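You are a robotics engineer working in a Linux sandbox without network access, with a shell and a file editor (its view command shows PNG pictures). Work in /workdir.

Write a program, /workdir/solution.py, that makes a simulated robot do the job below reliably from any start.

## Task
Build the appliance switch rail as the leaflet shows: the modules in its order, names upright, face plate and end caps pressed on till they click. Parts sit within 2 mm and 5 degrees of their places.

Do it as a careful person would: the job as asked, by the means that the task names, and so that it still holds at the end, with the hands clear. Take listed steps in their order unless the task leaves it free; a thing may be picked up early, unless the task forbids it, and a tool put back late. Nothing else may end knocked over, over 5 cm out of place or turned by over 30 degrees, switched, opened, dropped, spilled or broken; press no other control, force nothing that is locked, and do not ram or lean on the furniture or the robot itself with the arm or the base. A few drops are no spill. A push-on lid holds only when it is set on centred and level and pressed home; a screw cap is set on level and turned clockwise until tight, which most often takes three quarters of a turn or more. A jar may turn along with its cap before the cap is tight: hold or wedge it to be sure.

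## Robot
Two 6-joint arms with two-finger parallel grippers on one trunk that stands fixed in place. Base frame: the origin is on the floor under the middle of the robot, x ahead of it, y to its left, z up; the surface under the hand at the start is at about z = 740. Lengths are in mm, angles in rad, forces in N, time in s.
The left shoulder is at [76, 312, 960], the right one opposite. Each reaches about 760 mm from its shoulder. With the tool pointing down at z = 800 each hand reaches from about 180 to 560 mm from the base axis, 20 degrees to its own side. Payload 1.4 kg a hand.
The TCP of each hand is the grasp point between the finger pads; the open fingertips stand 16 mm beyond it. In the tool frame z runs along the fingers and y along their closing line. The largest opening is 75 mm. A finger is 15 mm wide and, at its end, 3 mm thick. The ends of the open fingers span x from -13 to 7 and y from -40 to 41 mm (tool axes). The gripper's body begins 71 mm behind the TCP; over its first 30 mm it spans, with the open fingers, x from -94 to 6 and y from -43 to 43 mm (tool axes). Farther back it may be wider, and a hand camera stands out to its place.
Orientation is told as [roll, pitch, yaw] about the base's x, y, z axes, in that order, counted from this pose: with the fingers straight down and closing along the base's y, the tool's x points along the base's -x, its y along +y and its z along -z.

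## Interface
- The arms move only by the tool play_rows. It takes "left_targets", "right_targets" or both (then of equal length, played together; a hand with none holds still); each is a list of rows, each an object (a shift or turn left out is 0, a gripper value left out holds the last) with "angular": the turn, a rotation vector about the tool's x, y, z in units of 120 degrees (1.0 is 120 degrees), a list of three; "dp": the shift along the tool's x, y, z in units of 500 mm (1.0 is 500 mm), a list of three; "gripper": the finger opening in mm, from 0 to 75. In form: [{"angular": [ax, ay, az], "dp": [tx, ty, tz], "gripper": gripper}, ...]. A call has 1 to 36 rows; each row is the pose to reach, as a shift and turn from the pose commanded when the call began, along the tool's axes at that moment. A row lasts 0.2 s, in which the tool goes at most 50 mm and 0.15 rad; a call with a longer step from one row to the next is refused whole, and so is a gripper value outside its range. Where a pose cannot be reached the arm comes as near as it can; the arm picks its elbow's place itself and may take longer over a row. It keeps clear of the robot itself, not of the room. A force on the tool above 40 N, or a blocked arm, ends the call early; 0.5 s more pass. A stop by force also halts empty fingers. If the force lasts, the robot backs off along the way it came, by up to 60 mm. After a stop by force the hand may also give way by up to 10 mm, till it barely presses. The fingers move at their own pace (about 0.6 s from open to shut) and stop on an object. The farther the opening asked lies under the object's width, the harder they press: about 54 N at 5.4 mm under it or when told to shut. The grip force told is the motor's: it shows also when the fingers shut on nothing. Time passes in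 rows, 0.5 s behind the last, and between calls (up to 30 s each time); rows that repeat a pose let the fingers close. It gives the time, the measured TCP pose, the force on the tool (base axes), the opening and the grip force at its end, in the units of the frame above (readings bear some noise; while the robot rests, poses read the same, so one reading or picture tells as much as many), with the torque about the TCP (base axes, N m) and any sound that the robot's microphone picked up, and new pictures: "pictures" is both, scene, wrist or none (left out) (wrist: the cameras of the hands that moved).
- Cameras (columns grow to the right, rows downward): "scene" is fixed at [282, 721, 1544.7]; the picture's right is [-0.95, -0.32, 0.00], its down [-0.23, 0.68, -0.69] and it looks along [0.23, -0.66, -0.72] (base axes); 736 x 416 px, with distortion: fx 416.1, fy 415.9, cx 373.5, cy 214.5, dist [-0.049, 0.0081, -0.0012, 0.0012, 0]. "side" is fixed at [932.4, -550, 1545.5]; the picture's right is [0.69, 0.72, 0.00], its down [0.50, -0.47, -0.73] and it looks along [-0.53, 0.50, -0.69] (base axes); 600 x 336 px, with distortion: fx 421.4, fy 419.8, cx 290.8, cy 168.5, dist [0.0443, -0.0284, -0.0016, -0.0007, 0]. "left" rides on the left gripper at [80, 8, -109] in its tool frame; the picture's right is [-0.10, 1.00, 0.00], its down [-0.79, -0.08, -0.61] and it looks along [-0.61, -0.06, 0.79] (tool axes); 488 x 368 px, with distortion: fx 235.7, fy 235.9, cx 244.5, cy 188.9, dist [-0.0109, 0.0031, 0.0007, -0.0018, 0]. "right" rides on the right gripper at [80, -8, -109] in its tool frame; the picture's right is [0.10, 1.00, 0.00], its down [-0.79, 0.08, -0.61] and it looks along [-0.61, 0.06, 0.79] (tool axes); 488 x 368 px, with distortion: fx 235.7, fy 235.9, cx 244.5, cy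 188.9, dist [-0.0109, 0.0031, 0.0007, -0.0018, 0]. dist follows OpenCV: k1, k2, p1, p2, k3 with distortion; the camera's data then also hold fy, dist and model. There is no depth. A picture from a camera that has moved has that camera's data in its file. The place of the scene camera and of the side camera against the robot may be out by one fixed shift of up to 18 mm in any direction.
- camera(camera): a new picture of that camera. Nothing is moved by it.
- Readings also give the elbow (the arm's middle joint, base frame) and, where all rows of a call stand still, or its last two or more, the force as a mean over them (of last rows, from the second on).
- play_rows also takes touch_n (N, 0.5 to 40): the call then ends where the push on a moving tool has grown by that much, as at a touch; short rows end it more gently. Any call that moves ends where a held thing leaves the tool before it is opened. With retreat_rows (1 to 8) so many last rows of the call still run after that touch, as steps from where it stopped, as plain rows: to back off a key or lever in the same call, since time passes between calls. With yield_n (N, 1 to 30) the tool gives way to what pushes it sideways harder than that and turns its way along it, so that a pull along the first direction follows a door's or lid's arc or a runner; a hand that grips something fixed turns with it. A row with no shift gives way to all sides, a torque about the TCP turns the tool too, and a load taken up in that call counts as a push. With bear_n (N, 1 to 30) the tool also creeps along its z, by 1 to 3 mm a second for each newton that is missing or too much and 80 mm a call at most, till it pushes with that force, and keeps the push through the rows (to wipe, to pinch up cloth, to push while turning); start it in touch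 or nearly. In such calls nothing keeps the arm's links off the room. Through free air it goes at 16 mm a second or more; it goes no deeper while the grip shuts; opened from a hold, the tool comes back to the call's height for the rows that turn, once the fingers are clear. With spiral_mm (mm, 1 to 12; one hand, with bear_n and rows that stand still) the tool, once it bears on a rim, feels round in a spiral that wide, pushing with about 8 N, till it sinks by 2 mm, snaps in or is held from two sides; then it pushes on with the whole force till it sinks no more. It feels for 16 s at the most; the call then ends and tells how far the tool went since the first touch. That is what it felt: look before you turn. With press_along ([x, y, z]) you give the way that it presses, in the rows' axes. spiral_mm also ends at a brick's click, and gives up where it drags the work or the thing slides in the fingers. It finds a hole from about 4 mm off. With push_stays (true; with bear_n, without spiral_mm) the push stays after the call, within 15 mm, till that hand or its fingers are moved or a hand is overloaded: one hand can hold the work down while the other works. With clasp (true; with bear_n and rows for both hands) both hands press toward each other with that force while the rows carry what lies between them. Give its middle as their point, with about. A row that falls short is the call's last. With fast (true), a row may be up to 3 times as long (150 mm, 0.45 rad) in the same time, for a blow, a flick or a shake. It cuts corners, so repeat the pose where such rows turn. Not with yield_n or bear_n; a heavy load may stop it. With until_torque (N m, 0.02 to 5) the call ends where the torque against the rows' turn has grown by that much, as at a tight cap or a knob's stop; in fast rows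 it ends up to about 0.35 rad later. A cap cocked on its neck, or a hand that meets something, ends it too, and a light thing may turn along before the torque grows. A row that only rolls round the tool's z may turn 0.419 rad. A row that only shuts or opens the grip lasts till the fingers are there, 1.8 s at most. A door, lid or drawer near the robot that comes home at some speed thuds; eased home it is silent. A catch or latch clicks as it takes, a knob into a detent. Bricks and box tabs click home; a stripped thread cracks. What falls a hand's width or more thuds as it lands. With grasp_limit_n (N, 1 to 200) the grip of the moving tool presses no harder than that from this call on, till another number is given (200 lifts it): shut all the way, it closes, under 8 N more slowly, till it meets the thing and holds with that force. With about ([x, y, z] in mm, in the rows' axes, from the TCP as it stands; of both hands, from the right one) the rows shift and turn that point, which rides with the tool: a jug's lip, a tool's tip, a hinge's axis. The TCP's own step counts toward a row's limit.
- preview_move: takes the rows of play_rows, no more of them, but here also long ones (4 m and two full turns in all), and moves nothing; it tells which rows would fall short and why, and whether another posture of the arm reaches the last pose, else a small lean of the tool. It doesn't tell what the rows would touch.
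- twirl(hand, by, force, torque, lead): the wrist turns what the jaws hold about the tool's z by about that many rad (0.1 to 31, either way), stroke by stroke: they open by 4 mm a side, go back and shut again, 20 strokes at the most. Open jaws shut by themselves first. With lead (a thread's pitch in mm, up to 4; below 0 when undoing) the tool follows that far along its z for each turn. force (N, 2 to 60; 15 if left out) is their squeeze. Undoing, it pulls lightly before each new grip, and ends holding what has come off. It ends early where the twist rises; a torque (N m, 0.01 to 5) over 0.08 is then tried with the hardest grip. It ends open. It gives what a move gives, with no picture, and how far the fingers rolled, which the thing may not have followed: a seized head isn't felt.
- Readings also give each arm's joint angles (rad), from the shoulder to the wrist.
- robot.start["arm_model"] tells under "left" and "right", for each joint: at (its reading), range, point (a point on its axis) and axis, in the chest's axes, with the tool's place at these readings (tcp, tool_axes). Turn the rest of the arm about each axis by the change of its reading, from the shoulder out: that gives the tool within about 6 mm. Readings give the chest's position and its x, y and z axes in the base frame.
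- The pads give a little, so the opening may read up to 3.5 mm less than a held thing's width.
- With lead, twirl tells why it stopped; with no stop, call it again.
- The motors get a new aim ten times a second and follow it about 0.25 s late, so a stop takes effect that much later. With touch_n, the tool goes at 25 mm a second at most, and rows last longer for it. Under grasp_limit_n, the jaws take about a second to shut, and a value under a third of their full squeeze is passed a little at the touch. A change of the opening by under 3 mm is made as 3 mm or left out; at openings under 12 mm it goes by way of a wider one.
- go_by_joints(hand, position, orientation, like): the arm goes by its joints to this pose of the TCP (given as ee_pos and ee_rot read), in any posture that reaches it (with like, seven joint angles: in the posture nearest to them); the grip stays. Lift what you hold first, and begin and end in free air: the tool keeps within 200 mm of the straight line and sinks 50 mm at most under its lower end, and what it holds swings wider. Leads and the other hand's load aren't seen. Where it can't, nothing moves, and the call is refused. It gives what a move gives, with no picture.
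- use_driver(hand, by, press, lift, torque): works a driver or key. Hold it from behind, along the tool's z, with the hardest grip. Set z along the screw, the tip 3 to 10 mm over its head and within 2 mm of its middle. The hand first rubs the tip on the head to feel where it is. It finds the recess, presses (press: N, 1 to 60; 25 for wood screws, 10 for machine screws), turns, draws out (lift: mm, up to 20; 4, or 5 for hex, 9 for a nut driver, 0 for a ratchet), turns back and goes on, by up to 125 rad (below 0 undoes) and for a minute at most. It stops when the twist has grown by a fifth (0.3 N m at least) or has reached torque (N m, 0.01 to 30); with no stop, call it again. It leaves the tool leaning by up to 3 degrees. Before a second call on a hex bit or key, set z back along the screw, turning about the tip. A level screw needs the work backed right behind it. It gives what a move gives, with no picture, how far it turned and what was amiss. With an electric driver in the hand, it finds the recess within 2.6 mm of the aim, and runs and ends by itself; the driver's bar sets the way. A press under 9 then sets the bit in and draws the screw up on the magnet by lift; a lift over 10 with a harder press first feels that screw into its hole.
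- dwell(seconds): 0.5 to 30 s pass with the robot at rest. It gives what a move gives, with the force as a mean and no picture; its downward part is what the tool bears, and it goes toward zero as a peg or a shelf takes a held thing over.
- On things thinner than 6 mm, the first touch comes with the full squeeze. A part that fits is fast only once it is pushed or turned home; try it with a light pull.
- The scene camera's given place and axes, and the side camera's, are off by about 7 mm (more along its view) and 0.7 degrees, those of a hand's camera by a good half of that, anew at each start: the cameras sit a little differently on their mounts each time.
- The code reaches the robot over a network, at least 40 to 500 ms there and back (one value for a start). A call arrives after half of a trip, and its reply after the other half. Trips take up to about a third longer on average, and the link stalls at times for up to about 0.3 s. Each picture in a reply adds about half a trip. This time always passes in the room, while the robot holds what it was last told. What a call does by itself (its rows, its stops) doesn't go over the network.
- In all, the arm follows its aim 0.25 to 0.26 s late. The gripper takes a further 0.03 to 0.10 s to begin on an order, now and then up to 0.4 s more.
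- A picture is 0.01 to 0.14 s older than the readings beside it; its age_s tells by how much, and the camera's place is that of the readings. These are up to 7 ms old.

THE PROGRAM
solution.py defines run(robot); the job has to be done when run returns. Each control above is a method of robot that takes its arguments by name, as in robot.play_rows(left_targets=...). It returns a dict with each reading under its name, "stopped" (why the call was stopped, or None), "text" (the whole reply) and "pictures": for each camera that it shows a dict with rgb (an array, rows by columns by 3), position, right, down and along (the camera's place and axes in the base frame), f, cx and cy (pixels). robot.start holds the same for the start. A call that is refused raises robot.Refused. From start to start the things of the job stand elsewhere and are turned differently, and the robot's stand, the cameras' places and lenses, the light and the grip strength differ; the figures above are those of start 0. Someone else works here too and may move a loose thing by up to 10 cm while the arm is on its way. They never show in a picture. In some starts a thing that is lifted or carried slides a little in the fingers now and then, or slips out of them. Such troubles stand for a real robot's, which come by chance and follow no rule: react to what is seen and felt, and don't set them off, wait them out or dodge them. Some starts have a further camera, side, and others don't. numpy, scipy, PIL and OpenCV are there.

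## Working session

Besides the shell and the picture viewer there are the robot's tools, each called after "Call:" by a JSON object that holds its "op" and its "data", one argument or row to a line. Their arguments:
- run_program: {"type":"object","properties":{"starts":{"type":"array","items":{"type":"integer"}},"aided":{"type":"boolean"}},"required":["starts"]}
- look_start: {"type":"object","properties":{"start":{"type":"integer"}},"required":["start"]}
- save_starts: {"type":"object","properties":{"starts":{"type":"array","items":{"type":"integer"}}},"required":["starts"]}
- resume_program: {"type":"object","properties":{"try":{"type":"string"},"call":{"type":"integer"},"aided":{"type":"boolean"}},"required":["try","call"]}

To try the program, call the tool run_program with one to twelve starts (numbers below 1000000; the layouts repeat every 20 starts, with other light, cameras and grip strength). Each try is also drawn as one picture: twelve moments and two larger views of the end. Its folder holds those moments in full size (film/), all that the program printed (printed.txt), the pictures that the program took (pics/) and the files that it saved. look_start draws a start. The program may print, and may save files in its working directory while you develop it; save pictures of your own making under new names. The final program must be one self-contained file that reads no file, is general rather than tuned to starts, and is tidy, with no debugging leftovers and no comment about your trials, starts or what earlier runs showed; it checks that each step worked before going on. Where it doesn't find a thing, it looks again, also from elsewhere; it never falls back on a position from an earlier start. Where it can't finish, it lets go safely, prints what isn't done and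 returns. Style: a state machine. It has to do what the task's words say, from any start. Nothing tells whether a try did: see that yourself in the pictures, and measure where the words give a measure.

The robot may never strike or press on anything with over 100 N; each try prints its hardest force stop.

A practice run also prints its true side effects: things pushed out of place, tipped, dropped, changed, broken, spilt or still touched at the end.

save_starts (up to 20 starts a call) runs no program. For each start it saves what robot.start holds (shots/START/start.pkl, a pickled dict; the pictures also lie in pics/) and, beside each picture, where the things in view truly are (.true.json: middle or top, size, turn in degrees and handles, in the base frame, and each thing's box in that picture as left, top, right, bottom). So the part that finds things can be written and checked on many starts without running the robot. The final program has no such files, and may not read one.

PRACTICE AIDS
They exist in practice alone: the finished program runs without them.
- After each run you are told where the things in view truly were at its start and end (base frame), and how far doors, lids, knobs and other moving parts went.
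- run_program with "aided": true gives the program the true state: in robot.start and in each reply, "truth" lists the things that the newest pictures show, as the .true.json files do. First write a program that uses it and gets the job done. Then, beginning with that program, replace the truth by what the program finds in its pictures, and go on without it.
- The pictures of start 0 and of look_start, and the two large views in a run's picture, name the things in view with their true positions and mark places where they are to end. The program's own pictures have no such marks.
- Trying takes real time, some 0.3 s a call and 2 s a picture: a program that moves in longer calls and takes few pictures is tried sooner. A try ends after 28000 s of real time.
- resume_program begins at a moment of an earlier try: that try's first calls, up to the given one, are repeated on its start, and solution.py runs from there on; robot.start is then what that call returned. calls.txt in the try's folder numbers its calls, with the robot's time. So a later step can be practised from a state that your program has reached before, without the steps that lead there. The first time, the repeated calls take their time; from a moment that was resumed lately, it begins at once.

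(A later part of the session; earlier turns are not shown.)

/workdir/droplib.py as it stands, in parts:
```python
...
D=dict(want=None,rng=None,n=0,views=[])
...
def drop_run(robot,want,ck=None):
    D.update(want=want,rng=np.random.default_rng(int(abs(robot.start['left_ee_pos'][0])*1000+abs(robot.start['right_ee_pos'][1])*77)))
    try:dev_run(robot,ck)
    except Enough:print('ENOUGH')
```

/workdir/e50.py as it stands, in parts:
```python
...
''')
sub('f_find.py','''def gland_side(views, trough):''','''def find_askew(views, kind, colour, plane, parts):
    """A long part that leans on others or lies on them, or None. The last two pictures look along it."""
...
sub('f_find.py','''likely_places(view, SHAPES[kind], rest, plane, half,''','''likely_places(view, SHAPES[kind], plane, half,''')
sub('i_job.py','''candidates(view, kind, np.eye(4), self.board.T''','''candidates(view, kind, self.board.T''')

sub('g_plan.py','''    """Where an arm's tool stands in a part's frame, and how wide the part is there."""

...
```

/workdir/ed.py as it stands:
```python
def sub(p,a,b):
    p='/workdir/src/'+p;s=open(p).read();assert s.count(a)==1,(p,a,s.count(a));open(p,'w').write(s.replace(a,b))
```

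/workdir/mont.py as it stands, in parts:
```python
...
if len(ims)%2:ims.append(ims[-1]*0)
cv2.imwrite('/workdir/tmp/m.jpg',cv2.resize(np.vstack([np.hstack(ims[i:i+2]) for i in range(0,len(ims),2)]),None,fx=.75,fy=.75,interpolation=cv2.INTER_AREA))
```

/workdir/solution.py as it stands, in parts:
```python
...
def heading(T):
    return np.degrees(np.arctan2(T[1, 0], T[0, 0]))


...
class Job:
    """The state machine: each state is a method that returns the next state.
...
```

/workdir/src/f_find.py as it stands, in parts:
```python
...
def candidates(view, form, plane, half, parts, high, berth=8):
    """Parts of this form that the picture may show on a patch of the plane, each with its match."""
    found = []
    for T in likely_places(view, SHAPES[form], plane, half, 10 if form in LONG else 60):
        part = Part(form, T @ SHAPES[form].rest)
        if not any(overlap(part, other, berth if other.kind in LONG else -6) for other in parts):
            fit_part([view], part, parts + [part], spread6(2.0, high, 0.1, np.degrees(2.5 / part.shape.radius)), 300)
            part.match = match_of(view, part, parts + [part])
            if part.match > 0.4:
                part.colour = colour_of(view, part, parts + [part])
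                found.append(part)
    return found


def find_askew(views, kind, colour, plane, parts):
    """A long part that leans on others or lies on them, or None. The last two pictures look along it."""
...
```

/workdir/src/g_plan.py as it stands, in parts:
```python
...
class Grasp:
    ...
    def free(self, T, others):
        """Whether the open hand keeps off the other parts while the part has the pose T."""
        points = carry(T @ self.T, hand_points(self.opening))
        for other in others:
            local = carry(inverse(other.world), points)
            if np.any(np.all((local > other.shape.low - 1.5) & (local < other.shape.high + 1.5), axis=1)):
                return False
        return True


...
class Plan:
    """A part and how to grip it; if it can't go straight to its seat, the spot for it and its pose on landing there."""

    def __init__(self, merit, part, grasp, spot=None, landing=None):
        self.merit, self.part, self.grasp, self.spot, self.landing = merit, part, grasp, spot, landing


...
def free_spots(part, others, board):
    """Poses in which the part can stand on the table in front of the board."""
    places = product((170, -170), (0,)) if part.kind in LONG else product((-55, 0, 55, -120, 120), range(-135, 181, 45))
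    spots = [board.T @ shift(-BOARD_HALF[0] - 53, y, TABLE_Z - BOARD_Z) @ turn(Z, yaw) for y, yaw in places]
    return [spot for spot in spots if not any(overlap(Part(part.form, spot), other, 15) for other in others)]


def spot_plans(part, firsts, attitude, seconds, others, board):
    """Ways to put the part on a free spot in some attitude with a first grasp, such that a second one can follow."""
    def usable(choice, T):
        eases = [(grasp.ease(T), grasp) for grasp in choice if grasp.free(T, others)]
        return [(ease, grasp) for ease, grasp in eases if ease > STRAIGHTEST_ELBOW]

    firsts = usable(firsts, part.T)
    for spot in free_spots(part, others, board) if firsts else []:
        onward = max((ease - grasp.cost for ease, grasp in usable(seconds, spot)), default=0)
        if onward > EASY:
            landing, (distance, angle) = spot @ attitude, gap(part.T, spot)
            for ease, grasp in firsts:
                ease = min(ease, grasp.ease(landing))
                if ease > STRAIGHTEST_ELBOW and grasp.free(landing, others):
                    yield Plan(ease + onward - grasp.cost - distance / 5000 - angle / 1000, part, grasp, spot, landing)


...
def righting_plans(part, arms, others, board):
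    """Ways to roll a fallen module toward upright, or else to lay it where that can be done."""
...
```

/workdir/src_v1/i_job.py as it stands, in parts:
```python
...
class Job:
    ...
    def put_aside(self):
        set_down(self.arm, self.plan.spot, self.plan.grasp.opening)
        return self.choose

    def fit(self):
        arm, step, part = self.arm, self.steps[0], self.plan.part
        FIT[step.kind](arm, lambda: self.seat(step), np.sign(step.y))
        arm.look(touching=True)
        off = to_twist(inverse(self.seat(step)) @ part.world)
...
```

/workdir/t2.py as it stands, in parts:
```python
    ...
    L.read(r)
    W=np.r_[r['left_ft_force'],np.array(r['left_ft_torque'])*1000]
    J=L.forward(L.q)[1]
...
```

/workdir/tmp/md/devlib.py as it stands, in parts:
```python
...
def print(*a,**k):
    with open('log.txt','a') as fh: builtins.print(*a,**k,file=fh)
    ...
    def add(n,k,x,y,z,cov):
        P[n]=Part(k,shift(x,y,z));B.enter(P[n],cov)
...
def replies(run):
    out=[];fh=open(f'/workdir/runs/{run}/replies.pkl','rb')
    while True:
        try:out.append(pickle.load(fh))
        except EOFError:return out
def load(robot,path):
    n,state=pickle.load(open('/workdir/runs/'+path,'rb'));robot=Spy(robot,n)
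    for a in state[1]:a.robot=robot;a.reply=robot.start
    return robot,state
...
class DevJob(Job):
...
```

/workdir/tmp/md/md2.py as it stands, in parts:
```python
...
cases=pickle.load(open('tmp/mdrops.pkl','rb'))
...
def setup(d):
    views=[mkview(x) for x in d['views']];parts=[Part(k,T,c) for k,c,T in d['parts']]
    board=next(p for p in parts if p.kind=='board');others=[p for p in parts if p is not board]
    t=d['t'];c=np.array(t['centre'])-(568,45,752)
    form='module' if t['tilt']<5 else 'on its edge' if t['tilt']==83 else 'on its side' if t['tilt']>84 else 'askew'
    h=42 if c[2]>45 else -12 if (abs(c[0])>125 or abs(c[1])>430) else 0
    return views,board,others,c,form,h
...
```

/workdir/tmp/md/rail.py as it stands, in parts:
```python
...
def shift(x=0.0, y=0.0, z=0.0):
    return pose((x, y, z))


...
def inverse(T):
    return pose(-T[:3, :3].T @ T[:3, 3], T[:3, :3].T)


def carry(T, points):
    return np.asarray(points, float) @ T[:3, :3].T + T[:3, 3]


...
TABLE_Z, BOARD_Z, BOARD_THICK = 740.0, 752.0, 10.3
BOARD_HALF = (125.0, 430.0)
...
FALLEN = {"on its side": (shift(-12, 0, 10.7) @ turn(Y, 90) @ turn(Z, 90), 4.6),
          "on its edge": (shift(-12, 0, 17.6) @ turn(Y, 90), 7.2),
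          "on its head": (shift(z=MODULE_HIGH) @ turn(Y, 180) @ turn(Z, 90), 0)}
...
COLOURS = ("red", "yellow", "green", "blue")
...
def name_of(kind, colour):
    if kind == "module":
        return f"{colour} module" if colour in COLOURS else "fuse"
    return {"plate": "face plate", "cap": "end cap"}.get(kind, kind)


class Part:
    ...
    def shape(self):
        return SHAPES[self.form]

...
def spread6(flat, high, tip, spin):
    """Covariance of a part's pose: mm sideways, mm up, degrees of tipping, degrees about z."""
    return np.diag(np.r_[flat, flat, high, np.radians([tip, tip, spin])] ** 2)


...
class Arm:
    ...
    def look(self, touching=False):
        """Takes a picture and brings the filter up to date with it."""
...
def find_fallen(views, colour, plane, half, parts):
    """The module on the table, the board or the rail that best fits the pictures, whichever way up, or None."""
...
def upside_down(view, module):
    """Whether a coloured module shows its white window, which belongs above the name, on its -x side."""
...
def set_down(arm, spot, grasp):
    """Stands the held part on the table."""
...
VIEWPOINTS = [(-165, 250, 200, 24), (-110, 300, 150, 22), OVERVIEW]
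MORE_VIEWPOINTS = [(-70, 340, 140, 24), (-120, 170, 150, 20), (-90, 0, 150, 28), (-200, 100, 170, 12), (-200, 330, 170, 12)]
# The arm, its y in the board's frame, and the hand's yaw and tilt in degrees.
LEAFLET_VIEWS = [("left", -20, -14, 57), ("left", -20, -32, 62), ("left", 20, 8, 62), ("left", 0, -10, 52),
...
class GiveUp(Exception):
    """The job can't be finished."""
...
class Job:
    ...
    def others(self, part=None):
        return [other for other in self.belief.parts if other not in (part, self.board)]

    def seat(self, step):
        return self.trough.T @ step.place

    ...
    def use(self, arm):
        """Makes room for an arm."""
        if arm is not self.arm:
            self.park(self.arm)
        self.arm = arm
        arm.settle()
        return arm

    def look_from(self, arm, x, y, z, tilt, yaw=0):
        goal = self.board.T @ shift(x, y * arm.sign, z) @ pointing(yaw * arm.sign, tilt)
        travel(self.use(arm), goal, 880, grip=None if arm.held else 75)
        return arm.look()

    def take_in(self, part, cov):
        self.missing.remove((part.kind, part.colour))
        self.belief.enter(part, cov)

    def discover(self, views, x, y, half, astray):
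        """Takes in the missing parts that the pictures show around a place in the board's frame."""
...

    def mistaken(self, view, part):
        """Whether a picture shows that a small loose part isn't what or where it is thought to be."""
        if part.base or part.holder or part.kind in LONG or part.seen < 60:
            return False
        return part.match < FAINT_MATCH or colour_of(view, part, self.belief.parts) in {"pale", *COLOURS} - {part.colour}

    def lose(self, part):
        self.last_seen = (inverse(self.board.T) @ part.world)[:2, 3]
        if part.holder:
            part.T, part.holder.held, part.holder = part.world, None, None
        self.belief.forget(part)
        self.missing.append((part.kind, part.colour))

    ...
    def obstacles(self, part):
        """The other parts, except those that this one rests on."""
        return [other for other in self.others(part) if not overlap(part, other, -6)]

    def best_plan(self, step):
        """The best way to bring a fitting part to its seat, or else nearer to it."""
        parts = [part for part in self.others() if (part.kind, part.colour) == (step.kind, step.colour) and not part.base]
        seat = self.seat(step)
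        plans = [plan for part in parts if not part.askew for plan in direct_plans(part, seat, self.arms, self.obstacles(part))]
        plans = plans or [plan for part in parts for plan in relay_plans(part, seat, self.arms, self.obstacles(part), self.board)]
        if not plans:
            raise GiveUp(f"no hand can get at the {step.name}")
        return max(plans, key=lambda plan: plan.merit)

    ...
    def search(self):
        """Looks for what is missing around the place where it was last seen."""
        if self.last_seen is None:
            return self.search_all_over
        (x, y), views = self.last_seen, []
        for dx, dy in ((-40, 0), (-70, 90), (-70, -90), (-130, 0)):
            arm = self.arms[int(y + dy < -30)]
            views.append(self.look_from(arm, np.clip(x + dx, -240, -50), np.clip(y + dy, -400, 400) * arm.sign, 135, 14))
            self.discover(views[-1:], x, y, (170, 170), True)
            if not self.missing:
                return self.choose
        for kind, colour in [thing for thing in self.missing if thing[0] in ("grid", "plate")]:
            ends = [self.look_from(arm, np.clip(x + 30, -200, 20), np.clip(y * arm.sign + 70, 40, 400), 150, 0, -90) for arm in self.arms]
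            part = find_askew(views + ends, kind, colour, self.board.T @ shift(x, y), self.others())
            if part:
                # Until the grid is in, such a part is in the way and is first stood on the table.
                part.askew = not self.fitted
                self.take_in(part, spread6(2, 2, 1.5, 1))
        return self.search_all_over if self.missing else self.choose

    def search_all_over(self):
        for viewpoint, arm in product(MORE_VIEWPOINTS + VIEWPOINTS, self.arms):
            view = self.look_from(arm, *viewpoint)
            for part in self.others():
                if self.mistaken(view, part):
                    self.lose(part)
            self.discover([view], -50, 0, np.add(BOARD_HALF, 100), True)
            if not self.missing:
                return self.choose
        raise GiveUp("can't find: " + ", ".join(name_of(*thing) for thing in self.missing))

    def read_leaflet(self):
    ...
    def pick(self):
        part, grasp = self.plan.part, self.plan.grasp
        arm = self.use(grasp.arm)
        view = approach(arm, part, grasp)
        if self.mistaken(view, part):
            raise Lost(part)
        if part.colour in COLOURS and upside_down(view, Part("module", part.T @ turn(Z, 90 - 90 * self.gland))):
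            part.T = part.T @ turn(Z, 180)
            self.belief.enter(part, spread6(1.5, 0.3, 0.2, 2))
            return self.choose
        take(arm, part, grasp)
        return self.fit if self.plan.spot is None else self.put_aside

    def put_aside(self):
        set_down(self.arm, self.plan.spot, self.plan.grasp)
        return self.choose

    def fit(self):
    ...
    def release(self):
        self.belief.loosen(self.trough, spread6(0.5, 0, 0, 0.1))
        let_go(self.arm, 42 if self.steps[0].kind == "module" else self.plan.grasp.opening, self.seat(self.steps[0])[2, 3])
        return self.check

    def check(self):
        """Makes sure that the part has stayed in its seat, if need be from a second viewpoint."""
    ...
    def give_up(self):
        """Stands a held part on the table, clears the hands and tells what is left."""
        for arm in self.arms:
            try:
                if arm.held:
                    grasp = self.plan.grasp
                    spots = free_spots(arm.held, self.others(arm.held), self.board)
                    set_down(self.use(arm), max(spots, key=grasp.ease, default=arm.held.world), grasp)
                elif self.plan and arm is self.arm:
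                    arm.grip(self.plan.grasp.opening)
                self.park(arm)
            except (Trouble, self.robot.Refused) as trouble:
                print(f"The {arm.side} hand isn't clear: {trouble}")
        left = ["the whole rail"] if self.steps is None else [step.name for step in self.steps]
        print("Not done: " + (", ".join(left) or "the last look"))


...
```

```bash
cd /workdir && python - <<'E'
from ed import sub
sub('g_plan.py','''    """A part and how to grip it; if it can't go straight to its seat, the spot for it and its pose on landing there."""

    def __init__(self, merit, part, grasp, spot=None, landing=None):
        self.merit, self.part, self.grasp, self.spot, self.landing = merit, part, grasp, spot, landing
''','''    """A part, how to grip it, and in which pose to put it down if it can't go straight to its seat."""

    def __init__(self, merit, part, grasp, spot=None):
        self.merit, self.part, self.grasp, self.spot = merit, part, grasp, spot
''')
sub('g_plan.py',"part, grasp, spot, landing)","part, grasp, landing)")
sub('g_plan.py','''        """Whether the open hand keeps off the other parts while the part has the pose T."""
''','''        """Whether the open hand keeps off the table and the other parts while the part has the pose T."""
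''')
sub('g_plan.py','''                return False
        return True
''','''                return False
        return points[:, 2].min() > TABLE_Z
''')
sub('i_job.py','''        set_down(self.arm, self.plan.spot, self.plan.grasp)
        return self.choose
''','''        set_down(self.arm, self.plan.spot, self.plan.grasp.opening)
        if self.plan.part.form in FALLEN:
            self.lose(self.plan.part)
        else:
            self.arm.look()
        return self.choose
''')
sub('i_job.py','''self.seat(self.steps[0])[2, 3])
        return self.check
''','''self.seat(self.steps[0])[2, 3])
        self.arm.look()
        return self.check
''')
sub('i_job.py','''                    grasp = self.plan.grasp
                    spots = free_spots(arm.held, self.others(arm.held), self.board)
                    set_down(self.use(arm), max(spots, key=grasp.ease, default=arm.held.world), grasp)
''','''                    grasp, spot = self.plan.grasp, self.plan.spot
                    spots = free_spots(arm.held, self.others(arm.held), self.board) if spot is None else [spot]
                    set_down(self.use(arm), max(spots, key=grasp.ease, default=arm.held.world), grasp.opening)
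''')
sub('i_job.py','''        if part.colour in COLOURS and upside_down(''','''        if part.form == "module" and part.colour in COLOURS and upside_down(''')
sub('i_job.py','''    def mistaken(self''','''    def discover_fallen(self, views, x, y, half):
        """Takes in the missing modules that the pictures show around a place, whichever way up they are."""
        for colour in [colour for kind, colour in self.missing if kind == "module"]:
            part = find_fallen(views, colour, self.board.T @ shift(x, y), half, self.others())
            if part:
                self.take_in(part, spread6(2, 1, 2, 2))

    def mistaken(self''')
sub('i_job.py','''        (x, y), views = self.last_seen, []
        for dx''','''        (x, y), views = self.last_seen, []
        # In a single picture a fallen module may pass for a standing one.
        wary = "module" in dict(self.missing) and (self.setbacks > 1 or not isinstance(self.trouble, Lost))
        for dx''')
sub('i_job.py','''            self.discover(views[-1:], x, y, (170, 170), True)
            if not self.missing:
                return self.choose
''','''            if not wary:
                self.discover(views[-1:], x, y, (170, 170), True)
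            if not self.missing:
                return self.choose
        self.discover_fallen(views, x, y, (250, 250))
''')
sub('i_job.py','''        for viewpoint, arm in product(MORE_VIEWPOINTS + VIEWPOINTS, self.arms):
            view = self.look_from(arm, *viewpoint)
            for part in self.others():
                if self.mistaken(view, part):
                    self.lose(part)
            self.discover([view], -50, 0, np.add(BOARD_HALF, 100), True)
            if not self.missing:
                return self.choose
        raise GiveUp("can't find: " + ", ".join(name_of(*thing) for thing in self.missing))
''','''        views = []
        for viewpoint, arm in product(MORE_VIEWPOINTS + VIEWPOINTS, self.arms):
            views.append(self.look_from(arm, *viewpoint))
            for part in self.others():
                if self.mistaken(views[-1], part):
                    self.lose(part)
            self.discover(views[-1:], -50, 0, np.add(BOARD_HALF, 100), True)
            if not self.missing:
                return self.choose
        self.discover_fallen(views, -110, 0, (300, 560))
        if self.missing:
            raise GiveUp("can't find: " + ", ".join(name_of(*thing) for thing in self.missing))
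        return self.choose
''')
sub('i_job.py','''MORE_VIEWPOINTS = [(-70, 340, 140, 24), (-120, 170, 150, 20), (-90, 0, 150, 28), (-200, 100, 170, 12), (-200, 330, 170, 12)]''',
'''MORE_VIEWPOINTS = [(-70, 340, 140, 24), (-120, 170, 150, 20), (-90, 0, 150, 28),
                   (-200, 100, 170, 12), (-200, 330, 170, 12), (-290, 200, 170, 0)]''')
sub('i_job.py','''        """The best way to bring a fitting part to its seat, or else nearer to it."""
''','''        """The best way to bring a fitting part to its seat, or else nearer to it. A fallen module comes first."""
        for part in [part for part in self.others() if part.form in FALLEN]:
            plans = righting_plans(part, self.arms, [*self.obstacles(part), self.board], self.board)
            if not plans:
                raise GiveUp(f"no hand can get at the fallen {part.name}")
            return max(plans, key=lambda plan: plan.merit)
''')
E
./build.sh; cp rail.py tmp/rail_found.py
cat > md4.py <<'E'
from md2 import *
BAD={28,30,44,46,52,60,62}
import sys
def one(i):
    d=cases[i];views,board,others,c,form,h=setup(d);col=d['missing'][0][1];t=time.process_time()
    found=find_fallen(views,col,board.T@shift(*d['last']),(250,250),others)
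    return i,found,time.process_time()-t
if __name__=='__main__':
    from multiprocessing import Pool
    res={}
    for i,found,t in Pool(2).imap(one,[i for i in range(len(cases)) if i not in BAD]):
        res[i]=found,t;pickle.dump(res,open('tmp/md4.pkl','wb'))
E
nohup python md4.py > tmp/md4.out 2>&1 &
sleep 570; cat tmp/md4.out
```

```text
(no output)
```

```bash
cd /workdir && sleep 420; cat > md5.py <<'E'
from md2 import *
res=pickle.load(open('tmp/md4.pkl','rb'))
for i,(found,t) in res.items():
    d=cases[i];views,board,others,c,form,h=setup(d);col=d['missing'][0][1]
    out=f"{i:2d} {col[:3]} {form[-4:]} h{h:3d} "
    mid=lambda p:carry(inverse(board.T)@p.T,p.shape.centre)
    allprev=[np.array(t['centre'][:2]) for tr in d['truth'] for t in tr if 'module' in t['name']]
    found=[p for p in found if np.linalg.norm(mid(p)[:2]-c[:2])<30 or all(np.linalg.norm(mid(p)[:2]+(568,45)-q)>30 for q in allprev)]
    found.sort(key=lambda p:-p.match)
    good=lambda p:(p.form==form or form=='askew') and np.linalg.norm(mid(p)-c)<6
    g=next((p for p in found if good(p)),None);w=next((p for p in found if not good(p) and np.linalg.norm(mid(p)[:2]-c[:2])<40),None);f=next((p for p in found if np.linalg.norm(mid(p)[:2]-c[:2])>=40),None)
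    s=lambda p:'%.2f'%p.match if p else ' .  '
    tl=lambda p:np.degrees(np.arccos(abs((p.T@FALLEN[p.form][0] if p.form in FALLEN else p.T)[2,2])))
    bad=not g or any(p and p.match>g.match for p in(w,f))
    print(out+f'g {s(g)} w {s(w)} {w.form[-4:] if w else "    "} f {s(f)}',f"dz {mid(g)[2]-c[2]:4.1f} dtilt {tl(g)-min(d['t']['tilt'],180-d['t']['tilt']):4.1f}" if g else '',f'{t:.0f}s','<<<' if bad else '',mid(f).round()+(568,45,752) if f and f.match>.5 else '')
E
python md5.py; pgrep -f md4.py | wc -l
```

```text
 0 red dule h-12 g 0.77 w 0.62 head f  .   dz  0.4 dtilt  0.3 30s  
 1 blu edge h  0 g 0.78 w 0.53 edge f  .   dz -0.2 dtilt  0.3 25s  
 2 yel edge h  0 g 0.69 w 0.55 head f  .   dz -0.8 dtilt  1.0 24s  
 3 gre dule h  0 g 0.71 w 0.48 head f  .   dz  0.2 dtilt  0.1 27s  
 4 pal side h-12 g 0.58 w  .        f 0.34 dz -0.5 dtilt -0.8 26s  
 5 pal side h 42 g 0.79 w 0.54 side f 0.45 dz  0.4 dtilt  0.9 28s  
 6 pal dule h 42 g 0.67 w 0.52 head f 0.49 dz  0.8 dtilt  1.8 33s  
 7 pal side h  0 g 0.75 w 0.45 side f 0.34 dz  0.2 dtilt  1.8 33s  
 8 red edge h-12 g 0.73 w 0.53 edge f  .   dz  1.4 dtilt -1.7 26s  
 9 blu edge h  0 g 0.75 w 0.67 dule f  .   dz  1.1 dtilt  0.4 26s  
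10 yel dule h  0 g 0.78 w 0.70 dule f 0.38 dz -2.0 dtilt  2.2 29s  
11 gre side h 42 g 0.73 w 0.40 edge f 0.26 dz -0.1 dtilt -0.4 24s  
12 pal dule h  0 g 0.56 w 0.29 dule f 0.44 dz -0.0 dtilt  2.1 33s  
13 pal side h 42 g 0.79 w 0.48 side f 0.49 dz  0.4 dtilt -1.9 26s  
14 pal side h  0 g 0.79 w 0.65 side f 0.41 dz -0.2 dtilt  0.3 28s  
15 pal side h  0 g 0.75 w 0.60 side f 0.39 dz -0.4 dtilt  2.5 32s  
16 red dule h-12 g 0.77 w 0.55 edge f  .   dz  0.7 dtilt  0.5 31s  
17 blu dule h  0 g 0.81 w 0.52 head f  .   dz  0.1 dtilt  0.5 24s  
18 yel side h 42 g 0.81 w 0.29 dule f  .   dz -0.1 dtilt -0.2 22s  
19 gre dule h-12 g 0.67 w 0.29 edge f  .   dz  0.2 dtilt  0.2 23s  
20 pal side h  0 g 0.75 w 0.48 side f 0.43 dz -0.7 dtilt -1.3 31s  
21 pal side h 42 g 0.81 w 0.32 edge f 0.47 dz  0.1 dtilt  1.0 29s  
22 pal side h  0 g 0.64 w 0.42 edge f 0.31 dz -0.1 dtilt  0.1 27s  
23 pal side h 42 g 0.76 w 0.26 side f 0.34 dz -0.1 dtilt  0.7 30s  
24 red side h-12 g  .   w  .        f  .    26s <<< 
25 blu side h-12 g 0.52 w  .        f  .   dz  3.8 dtilt -3.2 26s  
26 yel dule h  0 g 0.69 w 0.52 head f  .   dz -0.0 dtilt  1.0 27s  
27 gre dule h  0 g 0.73 w 0.46 edge f 0.16 dz -0.4 dtilt  0.7 25s  
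29 pal side h  0 g 0.84 w 0.74 side f 0.40 dz -0.7 dtilt  1.0 38s  
31 pal edge h  0 g 0.57 w 0.48 head f 0.45 dz -0.0 dtilt  1.3 32s  
32 red dule h-12 g 0.77 w 0.61 head f  .   dz  0.0 dtilt  0.4 33s  
33 blu side h  0 g 0.85 w 0.64 side f  .   dz -1.1 dtilt  1.0 23s  
34 yel skew h  0 g 0.38 w 0.31 edge f  .   dz -2.4 dtilt -27.1 25s  
35 gre side h  0 g 0.78 w 0.59 side f 0.24 dz -0.7 dtilt -0.5 26s  
36 pal dule h  0 g 0.57 w 0.32 dule f 0.40 dz -0.2 dtilt  1.8 35s  
37 pal side h 42 g 0.87 w 0.36 side f 0.41 dz  0.1 dtilt -0.2 33s  
38 pal skew h 42 g 0.66 w 0.37 side f 0.43 dz  1.9 dtilt  5.9 30s  
39 pal edge h  0 g 0.70 w 0.47 dule f 0.39 dz  1.1 dtilt  0.0 28s  
40 red dule h  0 g 0.73 w 0.62 edge f  .   dz -0.2 dtilt  0.4 28s  
41 blu side h  0 g 0.80 w 0.41 side f  .   dz -0.9 dtilt  1.7 22s  
42 yel side h  0 g 0.81 w 0.59 side f  .   dz -1.6 dtilt  1.1 22s  
43 gre edge h  0 g 0.66 w 0.65 edge f 0.34 dz  0.7 dtilt  0.3 23s  
45 pal side h  0 g 0.47 w 0.59 side f 0.42 dz  0.1 dtilt -4.7 32s <<< 
47 pal side h-12 g 0.76 w 0.60 side f 0.65 dz -0.4 dtilt -0.2 33s  [552.  85. 775.]
48 red dule h  0 g 0.74 w 0.57 edge f 0.29 dz  0.7 dtilt  1.2 28s  
49 blu side h  0 g 0.83 w 0.58 head f  .   dz -0.8 dtilt -0.0 25s  
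50 yel edge h  0 g 0.69 w 0.52 edge f  .   dz -0.1 dtilt  0.4 26s  
51 gre side h  0 g 0.83 w 0.66 side f 0.53 dz -1.0 dtilt -0.1 30s  [536. -61. 772.]
53 pal edge h-12 g 0.68 w 0.63 edge f 0.47 dz -3.1 dtilt  2.3 35s  
54 pal side h  0 g 0.62 w 0.52 side f 0.43 dz -1.4 dtilt  1.6 35s  
55 pal edge h  0 g 0.63 w 0.45 edge f 0.38 dz -0.7 dtilt  2.1 34s  
56 red side h-12 g 0.85 w 0.54 side f  .   dz  0.4 dtilt -1.4 29s  
57 blu side h-12 g  .   w  .        f  .    22s <<< 
58 yel edge h  0 g 0.79 w 0.71 edge f  .   dz  0.1 dtilt  1.3 27s  
59 gre dule h  0 g 0.75 w 0.57 head f 0.27 dz -0.6 dtilt  1.5 23s  
61 pal edge h  0 g 0.81 w 0.64 head f 0.44 dz  1.8 dtilt  3.2 33s  
63 pal side h  0 g 0.73 w 0.53 side f 0.42 dz -0.4 dtilt  0.9 39s  
0
```

```bash
cd /workdir && python - <<'E'
from ed import sub
sub('f_find.py','''                found.append(part)
    return found


def gland_side''','''                found.append(part)
    return max((part for part in found if part.match > 0.5), key=lambda part: part.match, default=None)


def gland_side''')
E
./build.sh
cat > mdrop2_solution.py <<'E'
import sys;sys.path.insert(0,'/workdir')
from droplib import *
import droplib
Job.look_from=droplib._lf
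_ff=rail.find_fallen
def ff(views,colour,plane,half,parts):
    p=_ff(views,colour,plane,half,parts);key='fuse' if colour=='pale' else colour
    c=p and carry(p.T,p.shape.centre)
    tr=[(t['centre'],t['tilt']) for t in D['rb']().last.get('truth') or [] if key in t['name'] and (t['tilt']>4 or colour!='pale')]
    print('   FALLEN',p and (p.form,c.round(),round(heading(p.T)),round(p.match,2)),'TRUTH',tr);return p
rail.find_fallen=ff
_init=Job.__init__
def init(s,robot):
    _init(s,robot);D['rb']=lambda:s.robot
Job.__init__=init
def run(robot):
    done=set()
    def want(part,rng):
        if part.kind=='cap' or part.kind=='plate' and len(done):raise Enough
        if part.kind=='module':
            job=D['job'];k=len(job.steps)
            if k in done:return
            done.add(k)
            if rng.random()<.45:return (6,18)
    _c=DevJob.choose
    def choose(s):
        D['job']=s;D['rb']=lambda:s.robot;return _c(s)
    DevJob.choose=choose
    drop_run(robot,want)
E
cp mdrop2_solution.py solution.py
cat > dl2.sh <<'E'
for d in runs/$1*; do echo "== $d"; sed -n '/DROPPED/,$p' $d/log.txt | grep -E "DROPPED|FALLEN|plan |TROUBLE|STOPPED|ENOUGH|give_up|after|search_all" | grep -v "on purpose" | sed 's/cpu.*//; s/merit/m/; s/cost [0-9.]*//; s/  */ /g; s/np.float64//g; s/array//g' | awk '/DROPPED/{on=1} on{print} /after/{on=0}' | cut -c1-150; grep -E "Giving|Traceback|Error" $d/printed.txt; done
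E
```

```text
(no output)
```

Call:
{"op": "run_program", "data": {
  "starts": [5010,5011,5012,5013],
  "aided": true
}}

```text
start 5010: the program ran to its end; ended at 375 s after 196 calls; force stops 0; side effects: none; picture: runs/051_start5010/film.png
truly, at the start (base frame, mm): module grid middle [571.0, 45.0, 768.0], turned -90.0 degrees; red hob module middle [493.0, -225.0, 774.0], turned -90.0 degrees; white fuse module middle [493.0, 250.0, 774.0], turned -90.0 degrees; blue fridge module middle [568.0, 415.0, 774.0], turned -90.0 degrees; white fuse module middle [493.0, 380.0, 774.0], turned -90.0 degrees; yellow hood module middle [493.0, 315.0, 774.0], turned -90.0 degrees; white fuse module middle [568.0, -325.0, 774.0], turned -90.0 degrees; green washer module middle [493.0, -160.0, 774.0], turned -90.0 degrees; white fuse module middle [493.0, -290.0, 774.0], turned -90.0 degrees; face plate middle [656.0, 45.0, 767.0], turned -90.0 degrees; end cap middle [493.0, 445.0, 766.0], turned -90.0 degrees; end cap middle [493.0, -355.0, 766.0], turned -90.0 degrees; aluminium trough middle [484.0, 56.0, 769.0], turned -90.0 degrees; switch kit board middle [568.0, 45.0, 751.0], turned -90.0 degrees
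truly, at the end (base frame, mm): module grid middle [483.0, 46.0, 786.0], turned -90.0 degrees; red hob module middle [483.0, 144.0, 788.0], turned -90.0 degrees; white fuse module middle [493.0, 250.0, 774.0], turned -90.0 degrees; blue fridge module middle [483.0, 88.0, 788.0], turned -90.0 degrees; white fuse module middle [493.0, 380.0, 774.0], turned -90.0 degrees; yellow hood module middle [480.0, 60.0, 804.0], turned -90.0 degrees; white fuse module middle [568.0, -325.0, 774.0], turned -90.0 degrees; green washer module middle [493.0, -160.0, 774.0], turned -90.0 degrees; white fuse module middle [493.0, -290.0, 774.0], turned -90.0 degrees; face plate middle [388.0, 211.0, 747.0], turned -91.0 degrees; end cap middle [493.0, 445.0, 766.0], turned -90.0 degrees; end cap middle [493.0, -355.0, 766.0], turned -90.0 degrees; aluminium trough middle [484.0, 56.0, 769.0], turned -90.0 degrees; switch kit board middle [568.0, 45.0, 751.0], turned -90.0 degrees
truly, parts that move: laser bracket slides from 0 (shut) to 160 (open) mm: -0 at the start, -0 to -0 on the way, -0 at the end; laser pole crank turns from 0 (shut) to 2880 (open) degrees: -0 at the start, -0 to -0 on the way, -0 at the end
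Setback: the left hand doesn't get into place with the grid
Setback: dropped on purpose
Setback: the yellow module isn't where it was
Giving up: can't find: yellow module
Not done: yellow module, green module, fuse, fuse, fuse, fuse, face plate, end cap, end cap

start 5011: the program ran to its end; ended at 302 s after 128 calls; force stops 0; side effects: none; picture: runs/051_start5011/film.png
truly, at the start (base frame, mm): module grid middle [571.0, 45.0, 768.0], turned -90.0 degrees; red hob module middle [493.0, -225.0, 774.0], turned -90.0 degrees; white fuse module middle [493.0, 250.0, 774.0], turned -90.0 degrees; blue fridge module middle [568.0, 415.0, 774.0], turned -90.0 degrees; white fuse module middle [493.0, 380.0, 774.0], turned -90.0 degrees; yellow hood module middle [493.0, 315.0, 774.0], turned -90.0 degrees; white fuse module middle [568.0, -325.0, 774.0], turned -90.0 degrees; green washer module middle [493.0, -160.0, 774.0], turned -90.0 degrees; white fuse module middle [493.0, -290.0, 774.0], turned -90.0 degrees; face plate middle [656.0, 45.0, 767.0], turned -90.0 degrees; end cap middle [493.0, 445.0, 766.0], turned -90.0 degrees; end cap middle [493.0, -355.0, 766.0], turned -90.0 degrees; aluminium trough middle [484.0, 56.0, 769.0], turned -90.0 degrees; switch kit board middle [568.0, 45.0, 751.0], turned -90.0 degrees
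truly, at the end (base frame, mm): module grid middle [483.0, 46.0, 786.0], turned -90.0 degrees; red hob module middle [483.0, 144.0, 788.0], turned -90.0 degrees; white fuse module middle [493.0, 250.0, 774.0], turned -90.0 degrees; blue fridge module middle [483.0, 88.0, 788.0], turned -90.0 degrees; white fuse module middle [493.0, 380.0, 774.0], turned -90.0 degrees; yellow hood module middle [663.0, 90.0, 769.0], turned 111.0 degrees; white fuse module middle [568.0, -325.0, 774.0], turned -90.0 degrees; green washer module middle [493.0, -160.0, 774.0], turned -90.0 degrees; white fuse module middle [493.0, -290.0, 774.0], turned -90.0 degrees; face plate middle [388.0, 214.0, 747.0], turned -90.0 degrees; end cap middle [493.0, 445.0, 766.0], turned -90.0 degrees; end cap middle [493.0, -355.0, 766.0], turned -90.0 degrees; aluminium trough middle [483.0, 56.0, 769.0], turned -90.0 degrees; switch kit board middle [568.0, 45.0, 751.0], turned -90.0 degrees
truly, parts that move: laser bracket slides from 0 (shut) to 160 (open) mm: -0 at the start, -0 to -0 on the way, -0 at the end
Setback: dropped on purpose
Setback: the yellow module isn't where it was
Giving up: no hand can get at the fallen yellow module
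Not done: yellow module, green module, fuse, fuse, fuse, fuse, face plate, end cap, end cap

start 5012: the program ran to its end; ended at 384 s after 266 calls; force stops 0; side effects: none; picture: runs/051_start5012/film.png
truly, at the start (base frame, mm): module grid middle [571.0, 45.0, 768.0], turned -90.0 degrees; red hob module middle [493.0, -225.0, 774.0], turned -90.0 degrees; white fuse module middle [493.0, 250.0, 774.0], turned -90.0 degrees; blue fridge module middle [568.0, 415.0, 774.0], turned -90.0 degrees; white fuse module middle [493.0, 380.0, 774.0], turned -90.0 degrees; yellow hood module middle [493.0, 315.0, 774.0], turned -90.0 degrees; white fuse module middle [568.0, -325.0, 774.0], turned -90.0 degrees; green washer module middle [493.0, -160.0, 774.0], turned -90.0 degrees; white fuse module middle [493.0, -290.0, 774.0], turned -90.0 degrees; face plate middle [656.0, 45.0, 767.0], turned -90.0 degrees; end cap middle [493.0, 445.0, 766.0], turned -90.0 degrees; end cap middle [493.0, -355.0, 766.0], turned -90.0 degrees; aluminium trough middle [484.0, 56.0, 769.0], turned -90.0 degrees; switch kit board middle [568.0, 45.0, 751.0], turned -90.0 degrees
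truly, at the end (base frame, mm): module grid middle [483.0, 46.0, 786.0], turned -90.0 degrees; red hob module middle [483.0, 144.0, 788.0], turned -90.0 degrees; white fuse module middle [493.0, 250.0, 774.0], turned -90.0 degrees; blue fridge module middle [553.0, 464.0, 765.0], turned -47.0 degrees; white fuse module middle [493.0, 380.0, 774.0], turned -90.0 degrees; yellow hood module middle [493.0, 315.0, 774.0], turned -90.0 degrees; white fuse module middle [568.0, -325.0, 774.0], turned -90.0 degrees; green washer module middle [493.0, -160.0, 774.0], turned -90.0 degrees; white fuse module middle [493.0, -290.0, 774.0], turned -90.0 degrees; face plate middle [390.0, 214.0, 747.0], turned -90.0 degrees; end cap middle [493.0, 444.0, 766.0], turned -90.0 degrees; end cap middle [493.0, -355.0, 766.0], turned -90.0 degrees; aluminium trough middle [484.0, 56.0, 769.0], turned -90.0 degrees; switch kit board middle [568.0, 45.0, 751.0], turned -90.0 degrees
truly, parts that move: laser bracket slides from 0 (shut) to 160 (open) mm: -0 at the start, -0 to -0 on the way, -0 at the end
Setback: the left arm was stopped: stopped in row 6 (left hand): the held thing left the tool; the commanded pose is now the measured one
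Setback: the left hand doesn't get into place with the blue module
Setback: the left hand doesn't get into place with the blue module
Setback: the left hand doesn't get into place with the blue module
Setback: the left hand doesn't get into place with the blue module
Setback: the left hand doesn't get into place with the blue module
Setback: the left hand doesn't get into place with the blue module
Setback: the left hand doesn't get into place with the blue module
Setback: the left hand doesn't get into place with the blue module
Setback: the left hand doesn't get into place with the blue module
Setback: the left hand doesn't get into place with the blue module
Not done: blue module, yellow module, green module, fuse, fuse, fuse, fuse, face plate, end cap, end cap

start 5013: the program ran to its end; ended at 211 s after 104 calls; force stops 0; side effects: none; picture: runs/051_start5013/film.png
truly, at the start (base frame, mm): module grid middle [571.0, 45.0, 768.0], turned -90.0 degrees; red hob module middle [493.0, -225.0, 774.0], turned -90.0 degrees; white fuse module middle [493.0, 250.0, 774.0], turned -90.0 degrees; blue fridge module middle [568.0, 415.0, 774.0], turned -90.0 degrees; white fuse module middle [493.0, 380.0, 774.0], turned -90.0 degrees; yellow hood module middle [493.0, 315.0, 774.0], turned -90.0 degrees; white fuse module middle [568.0, -325.0, 774.0], turned -90.0 degrees; green washer module middle [493.0, -160.0, 774.0], turned -90.0 degrees; white fuse module middle [493.0, -290.0, 774.0], turned -90.0 degrees; face plate middle [656.0, 45.0, 767.0], turned -90.0 degrees; end cap middle [493.0, 445.0, 766.0], turned -90.0 degrees; end cap middle [493.0, -355.0, 766.0], turned -90.0 degrees
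truly, at the end (base frame, mm): module grid middle [484.0, 46.0, 786.0], turned -90.0 degrees; red hob module middle [483.0, 144.0, 788.0], turned -90.0 degrees; white fuse module middle [493.0, 250.0, 774.0], turned -90.0 degrees; blue fridge module middle [670.0, 340.0, 765.0], turned 0.0 degrees; white fuse module middle [493.0, 380.0, 774.0], turned -90.0 degrees; yellow hood module middle [489.0, 315.0, 774.0], turned -88.0 degrees; white fuse module middle [568.0, -325.0, 774.0], turned -90.0 degrees; green washer module middle [493.0, -160.0, 774.0], turned -90.0 degrees; white fuse module middle [493.0, -290.0, 774.0], turned -90.0 degrees; face plate middle [391.0, 213.0, 747.0], turned -91.0 degrees; end cap middle [493.0, 445.0, 766.0], turned -90.0 degrees; end cap middle [493.0, -355.0, 766.0], turned -90.0 degrees; aluminium trough middle [484.0, 56.0, 769.0], turned -90.0 degrees; switch kit board middle [568.0, 45.0, 751.0], turned -90.0 degrees
truly, parts that move: laser bracket slides from 0 (shut) to 160 (open) mm: -0 at the start, -0 to -0 on the way, -0 at the end
Setback: dropped on purpose
Giving up: no hand can get at the fallen blue module
Not done: blue module, yellow module, green module, fuse, fuse, fuse, fuse, face plate, end cap, end cap
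```

```bash
cd /workdir && cp final_v2.py solution.py && bash dl2.sh 051 | cut -c1-170; grep -n -A14 "plan blue" runs/051_start5012/log.txt | sed -n 1,40p | cut -c1-210; ls runs/051_start5010/o1[0-3]*.jpg runs/051_start5012/o1[0-2]*.jpg | xargs -n1 basename | tr '\n' ' '
```

```text
== runs/051_start5010
 DROPPED yellow module row 11 w 35
 plan yellow module left m 0.75 at [490.3 29. 780.2 -0. 0. -0.1] 
 TROUBLE the yellow module isn't where it was
 FALLEN None TRUTH [([480.0, 60.0, 804.0], 41)]
 FALLEN None TRUTH [([480.0, 60.0, 804.0], 41)]
## give_up call 194 t=None yellow module
Giving up: can't find: yellow module
== runs/051_start5011
 DROPPED yellow module row 9 w 35
 plan yellow module left m 0.75 at [490.8 22.6 779.8 -0. -0. -0.2] 
 TROUBLE the yellow module isn't where it was
 FALLEN ('on its side', ([681., 86., 764.]), 68, (0.78)) TRUTH [([663.0, 90.0, 769.0], 81)]
## give_up call 126 t=None yellow module
Giving up: no hand can get at the fallen yellow module
== runs/051_start5012
== runs/051_start5013
 DROPPED blue module row 7 w 26
 FALLEN ('on its side', ([700., 358., 763.]), -177, (0.8)) TRUTH [([670.0, 340.0, 765.0], 86)]
## give_up call 102 t=None blue module
Giving up: no hand can get at the fallen blue module
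65:   plan blue module left merit 0.85 cost 0.000 at [567.8 415.6 753.    0.1  -0.1   3.9]  cpu 0.0
66-## pick call 94 t=None blue module
67-look 96 left corr [-2.8 -3.9 -2.9 -0.1 -0.2 -0.1] board:153/0.99 plate:390/0.80 cap:120/0.71 yellow:19/1.00 blue:142/0.94 fuse:158/0.83 cpu 0.3
68-look 98 left corr [-0.8  1.1 -0.6  0.1  0.   0.2] board:135/0.99 plate:290/0.66 cap:120/0.75 blue:138/0.88 fuse:128/0.84 cpu 0.1
69-look 100 left corr [ 0.4  0.3 -0.3 -0.   0.1 -0. ] board:130/1.00 plate:266/0.58 cap:120/0.73 blue:143/0.88 fuse:112/0.88 cpu 0.2
70-look 102 left corr [ 0.1 -0.1  1.3  0.   0.  -0. ] board:132/0.99 plate:274/0.65 cap:120/0.75 blue:141/0.88 fuse:114/0.86 cpu 0.2
71-## fit call 103 t=157.4 blue module
72-   [call 104 ] STOPPED stopped in row 6 (left hand): the held thing left the tool; the commanded pose is now the measured one
73-## recover call 104 t=160.1 blue module
74-   TROUBLE the left arm was stopped: stopped in row 6 (left hand): the held thing left the tool; the commanded pose is now the measured one
75-   off [ 77.4 283.   82.2  -0.5  -3.6   0.5] latched False open 0.0
76-## choose call 106 t=162.3 blue module
77-## search call 106 t=162.3 blue module
78-look 108 left corr [ 1.9 -0.6 -0.1  0.1 -0.5  0.1] board:99/0.86 trough:46/1.00 cap:85/0.96 yellow:151/0.87 fuse:131/0.75 fuse:156/0.80 cpu 0.1
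79-look 110 left corr [-0.9 -0.2 -1.4 -0.1 -0.1 -0.1] board:159/0.94 cap:90/0.90 yellow:159/0.86 fuse:155/0.83 fuse:121/0.79 cpu 0.1
--
85:   plan blue module left merit 1.56 cost 0.000 at [559.7 459.  753.1   5.4  -4.4 133.7] [400.7 -10.  752.    0.  -90.   -0. ] cpu 0.6
86-## pick call 114 t=None blue module
87-look 116 left corr [ 4.9  1.4 -0.3  0.7  0.4  0. ] board:58/1.00 cap:42/0.88 yellow:104/0.97 fuse:142/0.88 blue:144/0.90 cpu 0.1
88-look 118 left corr [ 0.   0.1 -0.1 -0.  -0.1  0. ] board:52/0.98 cap:81/0.72 yellow:66/1.00 fuse:142/0.94 blue:143/0.91 cpu 0.1
89-look 120 left corr [ 0.1 -0.7 -0.2  0.1 -0.1  0. ] board:44/1.00 cap:105/0.65 yellow:22/1.00 fuse:145/0.92 blue:136/0.91 cpu 0.3
90-look 122 left corr [0.6 0.3 0.2 0.  0.  0. ] board:42/1.00 cap:105/0.69 yellow:18/1.00 fuse:139/0.89 blue:136/0.93 cpu 0.1
91-look 124 left corr [ 0.2 -0.2 -0.2  0.   0.  -0. ] board:43/0.98 cap:105/0.68 yellow:18/1.00 fuse:141/0.91 blue:136/0.93 cpu 0.1
92-look 126 left corr [ 0.3  0.2 -0.2 -0.   0.   0. ] board:42/1.00 cap:105/0.69 yellow:19/1.00 fuse:141/0.90 blue:136/0.94 cpu 0.1
93-## recover call 126 t=None blue module
94-   TROUBLE the left hand doesn't get into place with the blue module
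95-## choose call 128 t=213.4 blue module
96:   plan blue module left merit 1.56 cost 0.000 at [559.6 458.7 753.5   4.5  -4.5 133.3] [400.7 -10.  752.    0.  -90.   -0. ] cpu 0.6
97-## pick call 128 t=213.4 blue module
98-look 130 left corr [-0.8 -0.1  0.1 -0.   0.  -0. ] board:56/1.00 cap:62/0.77 yellow:85/0.95 fuse:142/0.93 blue:143/0.91 cpu 0.1
99-look 132 left corr [ 0.2 -0.2  0.2 -0.1 -0.   0. ] board:45/0.98 cap:105/0.76 yellow:23/1.00 fuse:146/0.92 blue:138/0.91 cpu 0.1
100-look 134 left corr [ 0.5  0.1 -0.  -0.  -0.   0. ] board:46/0.96 cap:105/0.70 yellow:24/1.00 fuse:142/0.92 blue:134/0.88 cpu 0.1
101-look 136 left corr [ 0.1 -0.1 -0.2  0.  -0.  -0. ] board:46/0.98 cap:104/0.69 yellow:24/1.00 fuse:144/0.88 blue:134/0.90 cpu 0.1
102-look 138 left corr [ 0.3 -0.  -0.3 -0.1  0.1 -0. ] board:46/0.98 cap:104/0.67 yellow:25/1.00 fuse:145/0.91 blue:134/0.86 cpu 0.1
103-## recover call 138 t=None blue module
104-   TROUBLE the left hand doesn't get into place with the blue module
105-look 142 left corr [-1.6  1.4  2.6 -0.3  0.1  0.2] board:298/0.96 trough:413/0.80 grid:661/0.99 plate:60/1.00 red:99/0.83 green:163/0.87 yellow:149/0.81 fuse:162/0.80 cpu 0.2
106-## choose call 142 t=None blue module
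107:   plan blue module left merit 1.56 cost 0.000 at [559.6 458.8 753.5   4.6  -4.3 133.2] [400.7 -10.  752.    0.  -90.   -0. ] cpu 0.6
108-## pick call 142 t=None blue module
o100.jpg o102.jpg o104.jpg o106.jpg o109.jpg o111.jpg o113.jpg o115.jpg o121.jpg o123.jpg o125.jpg o127.jpg o129.jpg o133.jpg o135.jpg o138.jpg o100.jpg o102.jpg o108.jpg o110.jpg o112.jpg o114.jpg o116.jpg o118.jpg o120.jpg o122.jpg o124.jpg o126.jpg 
```

```bash
cd /workdir && python - <<'E'
from devlib import *
np.set_printoptions(precision=2,suppress=True,linewidth=200)
for n,k,kw,r in replies('051_start5012'):
    if 114<=n<=127 and k!='camera':print(n,k,r['left_ee_pos'],np.round(np.degrees(r['left_ee_rot'])),r['left_ft_force'],r['left_ft_torque'],r['left_joint angles'])
a=cv2.imread('runs/051_start5012/o124.jpg');b=cv2.imread('runs/051_start5012/film/06_'+[f for f in os.listdir('runs/051_start5012/film') if f.startswith('06_')][0][3:])
print(sorted(os.listdir('runs/051_start5012/film')),b.shape)
a=cv2.resize(a,None,fx=b.shape[0]/a.shape[0],fy=b.shape[0]/a.shape[0],interpolation=cv2.INTER_AREA)
cv2.imwrite('tmp/m.jpg',np.hstack([a,b]))
E
sed -n 113,127p runs/051_start5012/calls.txt | tr '\n' ';'
```

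```text
115 play_rows [525.2, 503.3, 828.4] [-12.  39. 128.] [-1.1, -1.1, 0.2] [0.0, 0.01, -0.01] [-0.688, 0.887, 0.0, 1.457, 0.56, 0.894, 1.698]
117 play_rows [525.0, 506.4, 815.1] [-11.  39. 127.] [-1.6, -1.8, 0.0] [-0.02, -0.02, 0.0] [-0.693, 0.927, 0.0, 1.435, 0.557, 0.894, 1.681]
119 play_rows [526.8, 508.1, 794.2] [-12.  40. 127.] [-1.4, -2.0, 2.3] [-0.01, 0.01, -0.01] [-0.696, 0.988, 0.0, 1.419, 0.511, 0.881, 1.667]
121 play_rows [528.5, 506.5, 792.0] [-13.  40. 126.] [-0.3, 1.2, 1.7] [-0.04, 0.06, -0.04] [-0.691, 0.99, 0.0, 1.433, 0.483, 0.881, 1.676]
123 play_rows [528.6, 506.6, 791.5] [-12.  40. 126.] [-1.5, -1.5, 1.1] [-0.05, 0.02, 0.0] [-0.691, 0.995, 0.0, 1.419, 0.501, 0.883, 1.67]
125 play_rows [528.4, 506.7, 791.2] [-12.  40. 126.] [0.5, 2.2, 2.3] [-0.04, 0.07, 0.01] [-0.691, 0.995, 0.0, 1.421, 0.499, 0.883, 1.67]
127 play_rows [528.4, 506.7, 791.2] [-12.  40. 126.] [0.3, 0.9, 2.6] [-0.04, 0.04, -0.01] [-0.691, 0.995, 0.0, 1.421, 0.499, 0.883, 1.67]
['00_0s.png', '01_18s.png', '02_47s.png', '03_64s.png', '04_82s.png', '05_111s.png', '06_135s.png', '07_171s.png', '08_226s.png', '09_266s.png', '10_332s.png', '11_384s.png'] (400, 640, 3)
113 173.1 s play_rows;114 173.2 s camera;115 201.3 s play_rows;116 201.3 s camera;117 203.1 s play_rows;118 203.2 s camera;119 205.0 s play_rows;120 205.1 s camera;121 206.8 s play_rows;122 206.9 s camera;123 208.5 s play_rows;124 208.6 s camera;125 210.1 s play_rows;126 210.2 s camera;127 211.6 s play_rows;
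```

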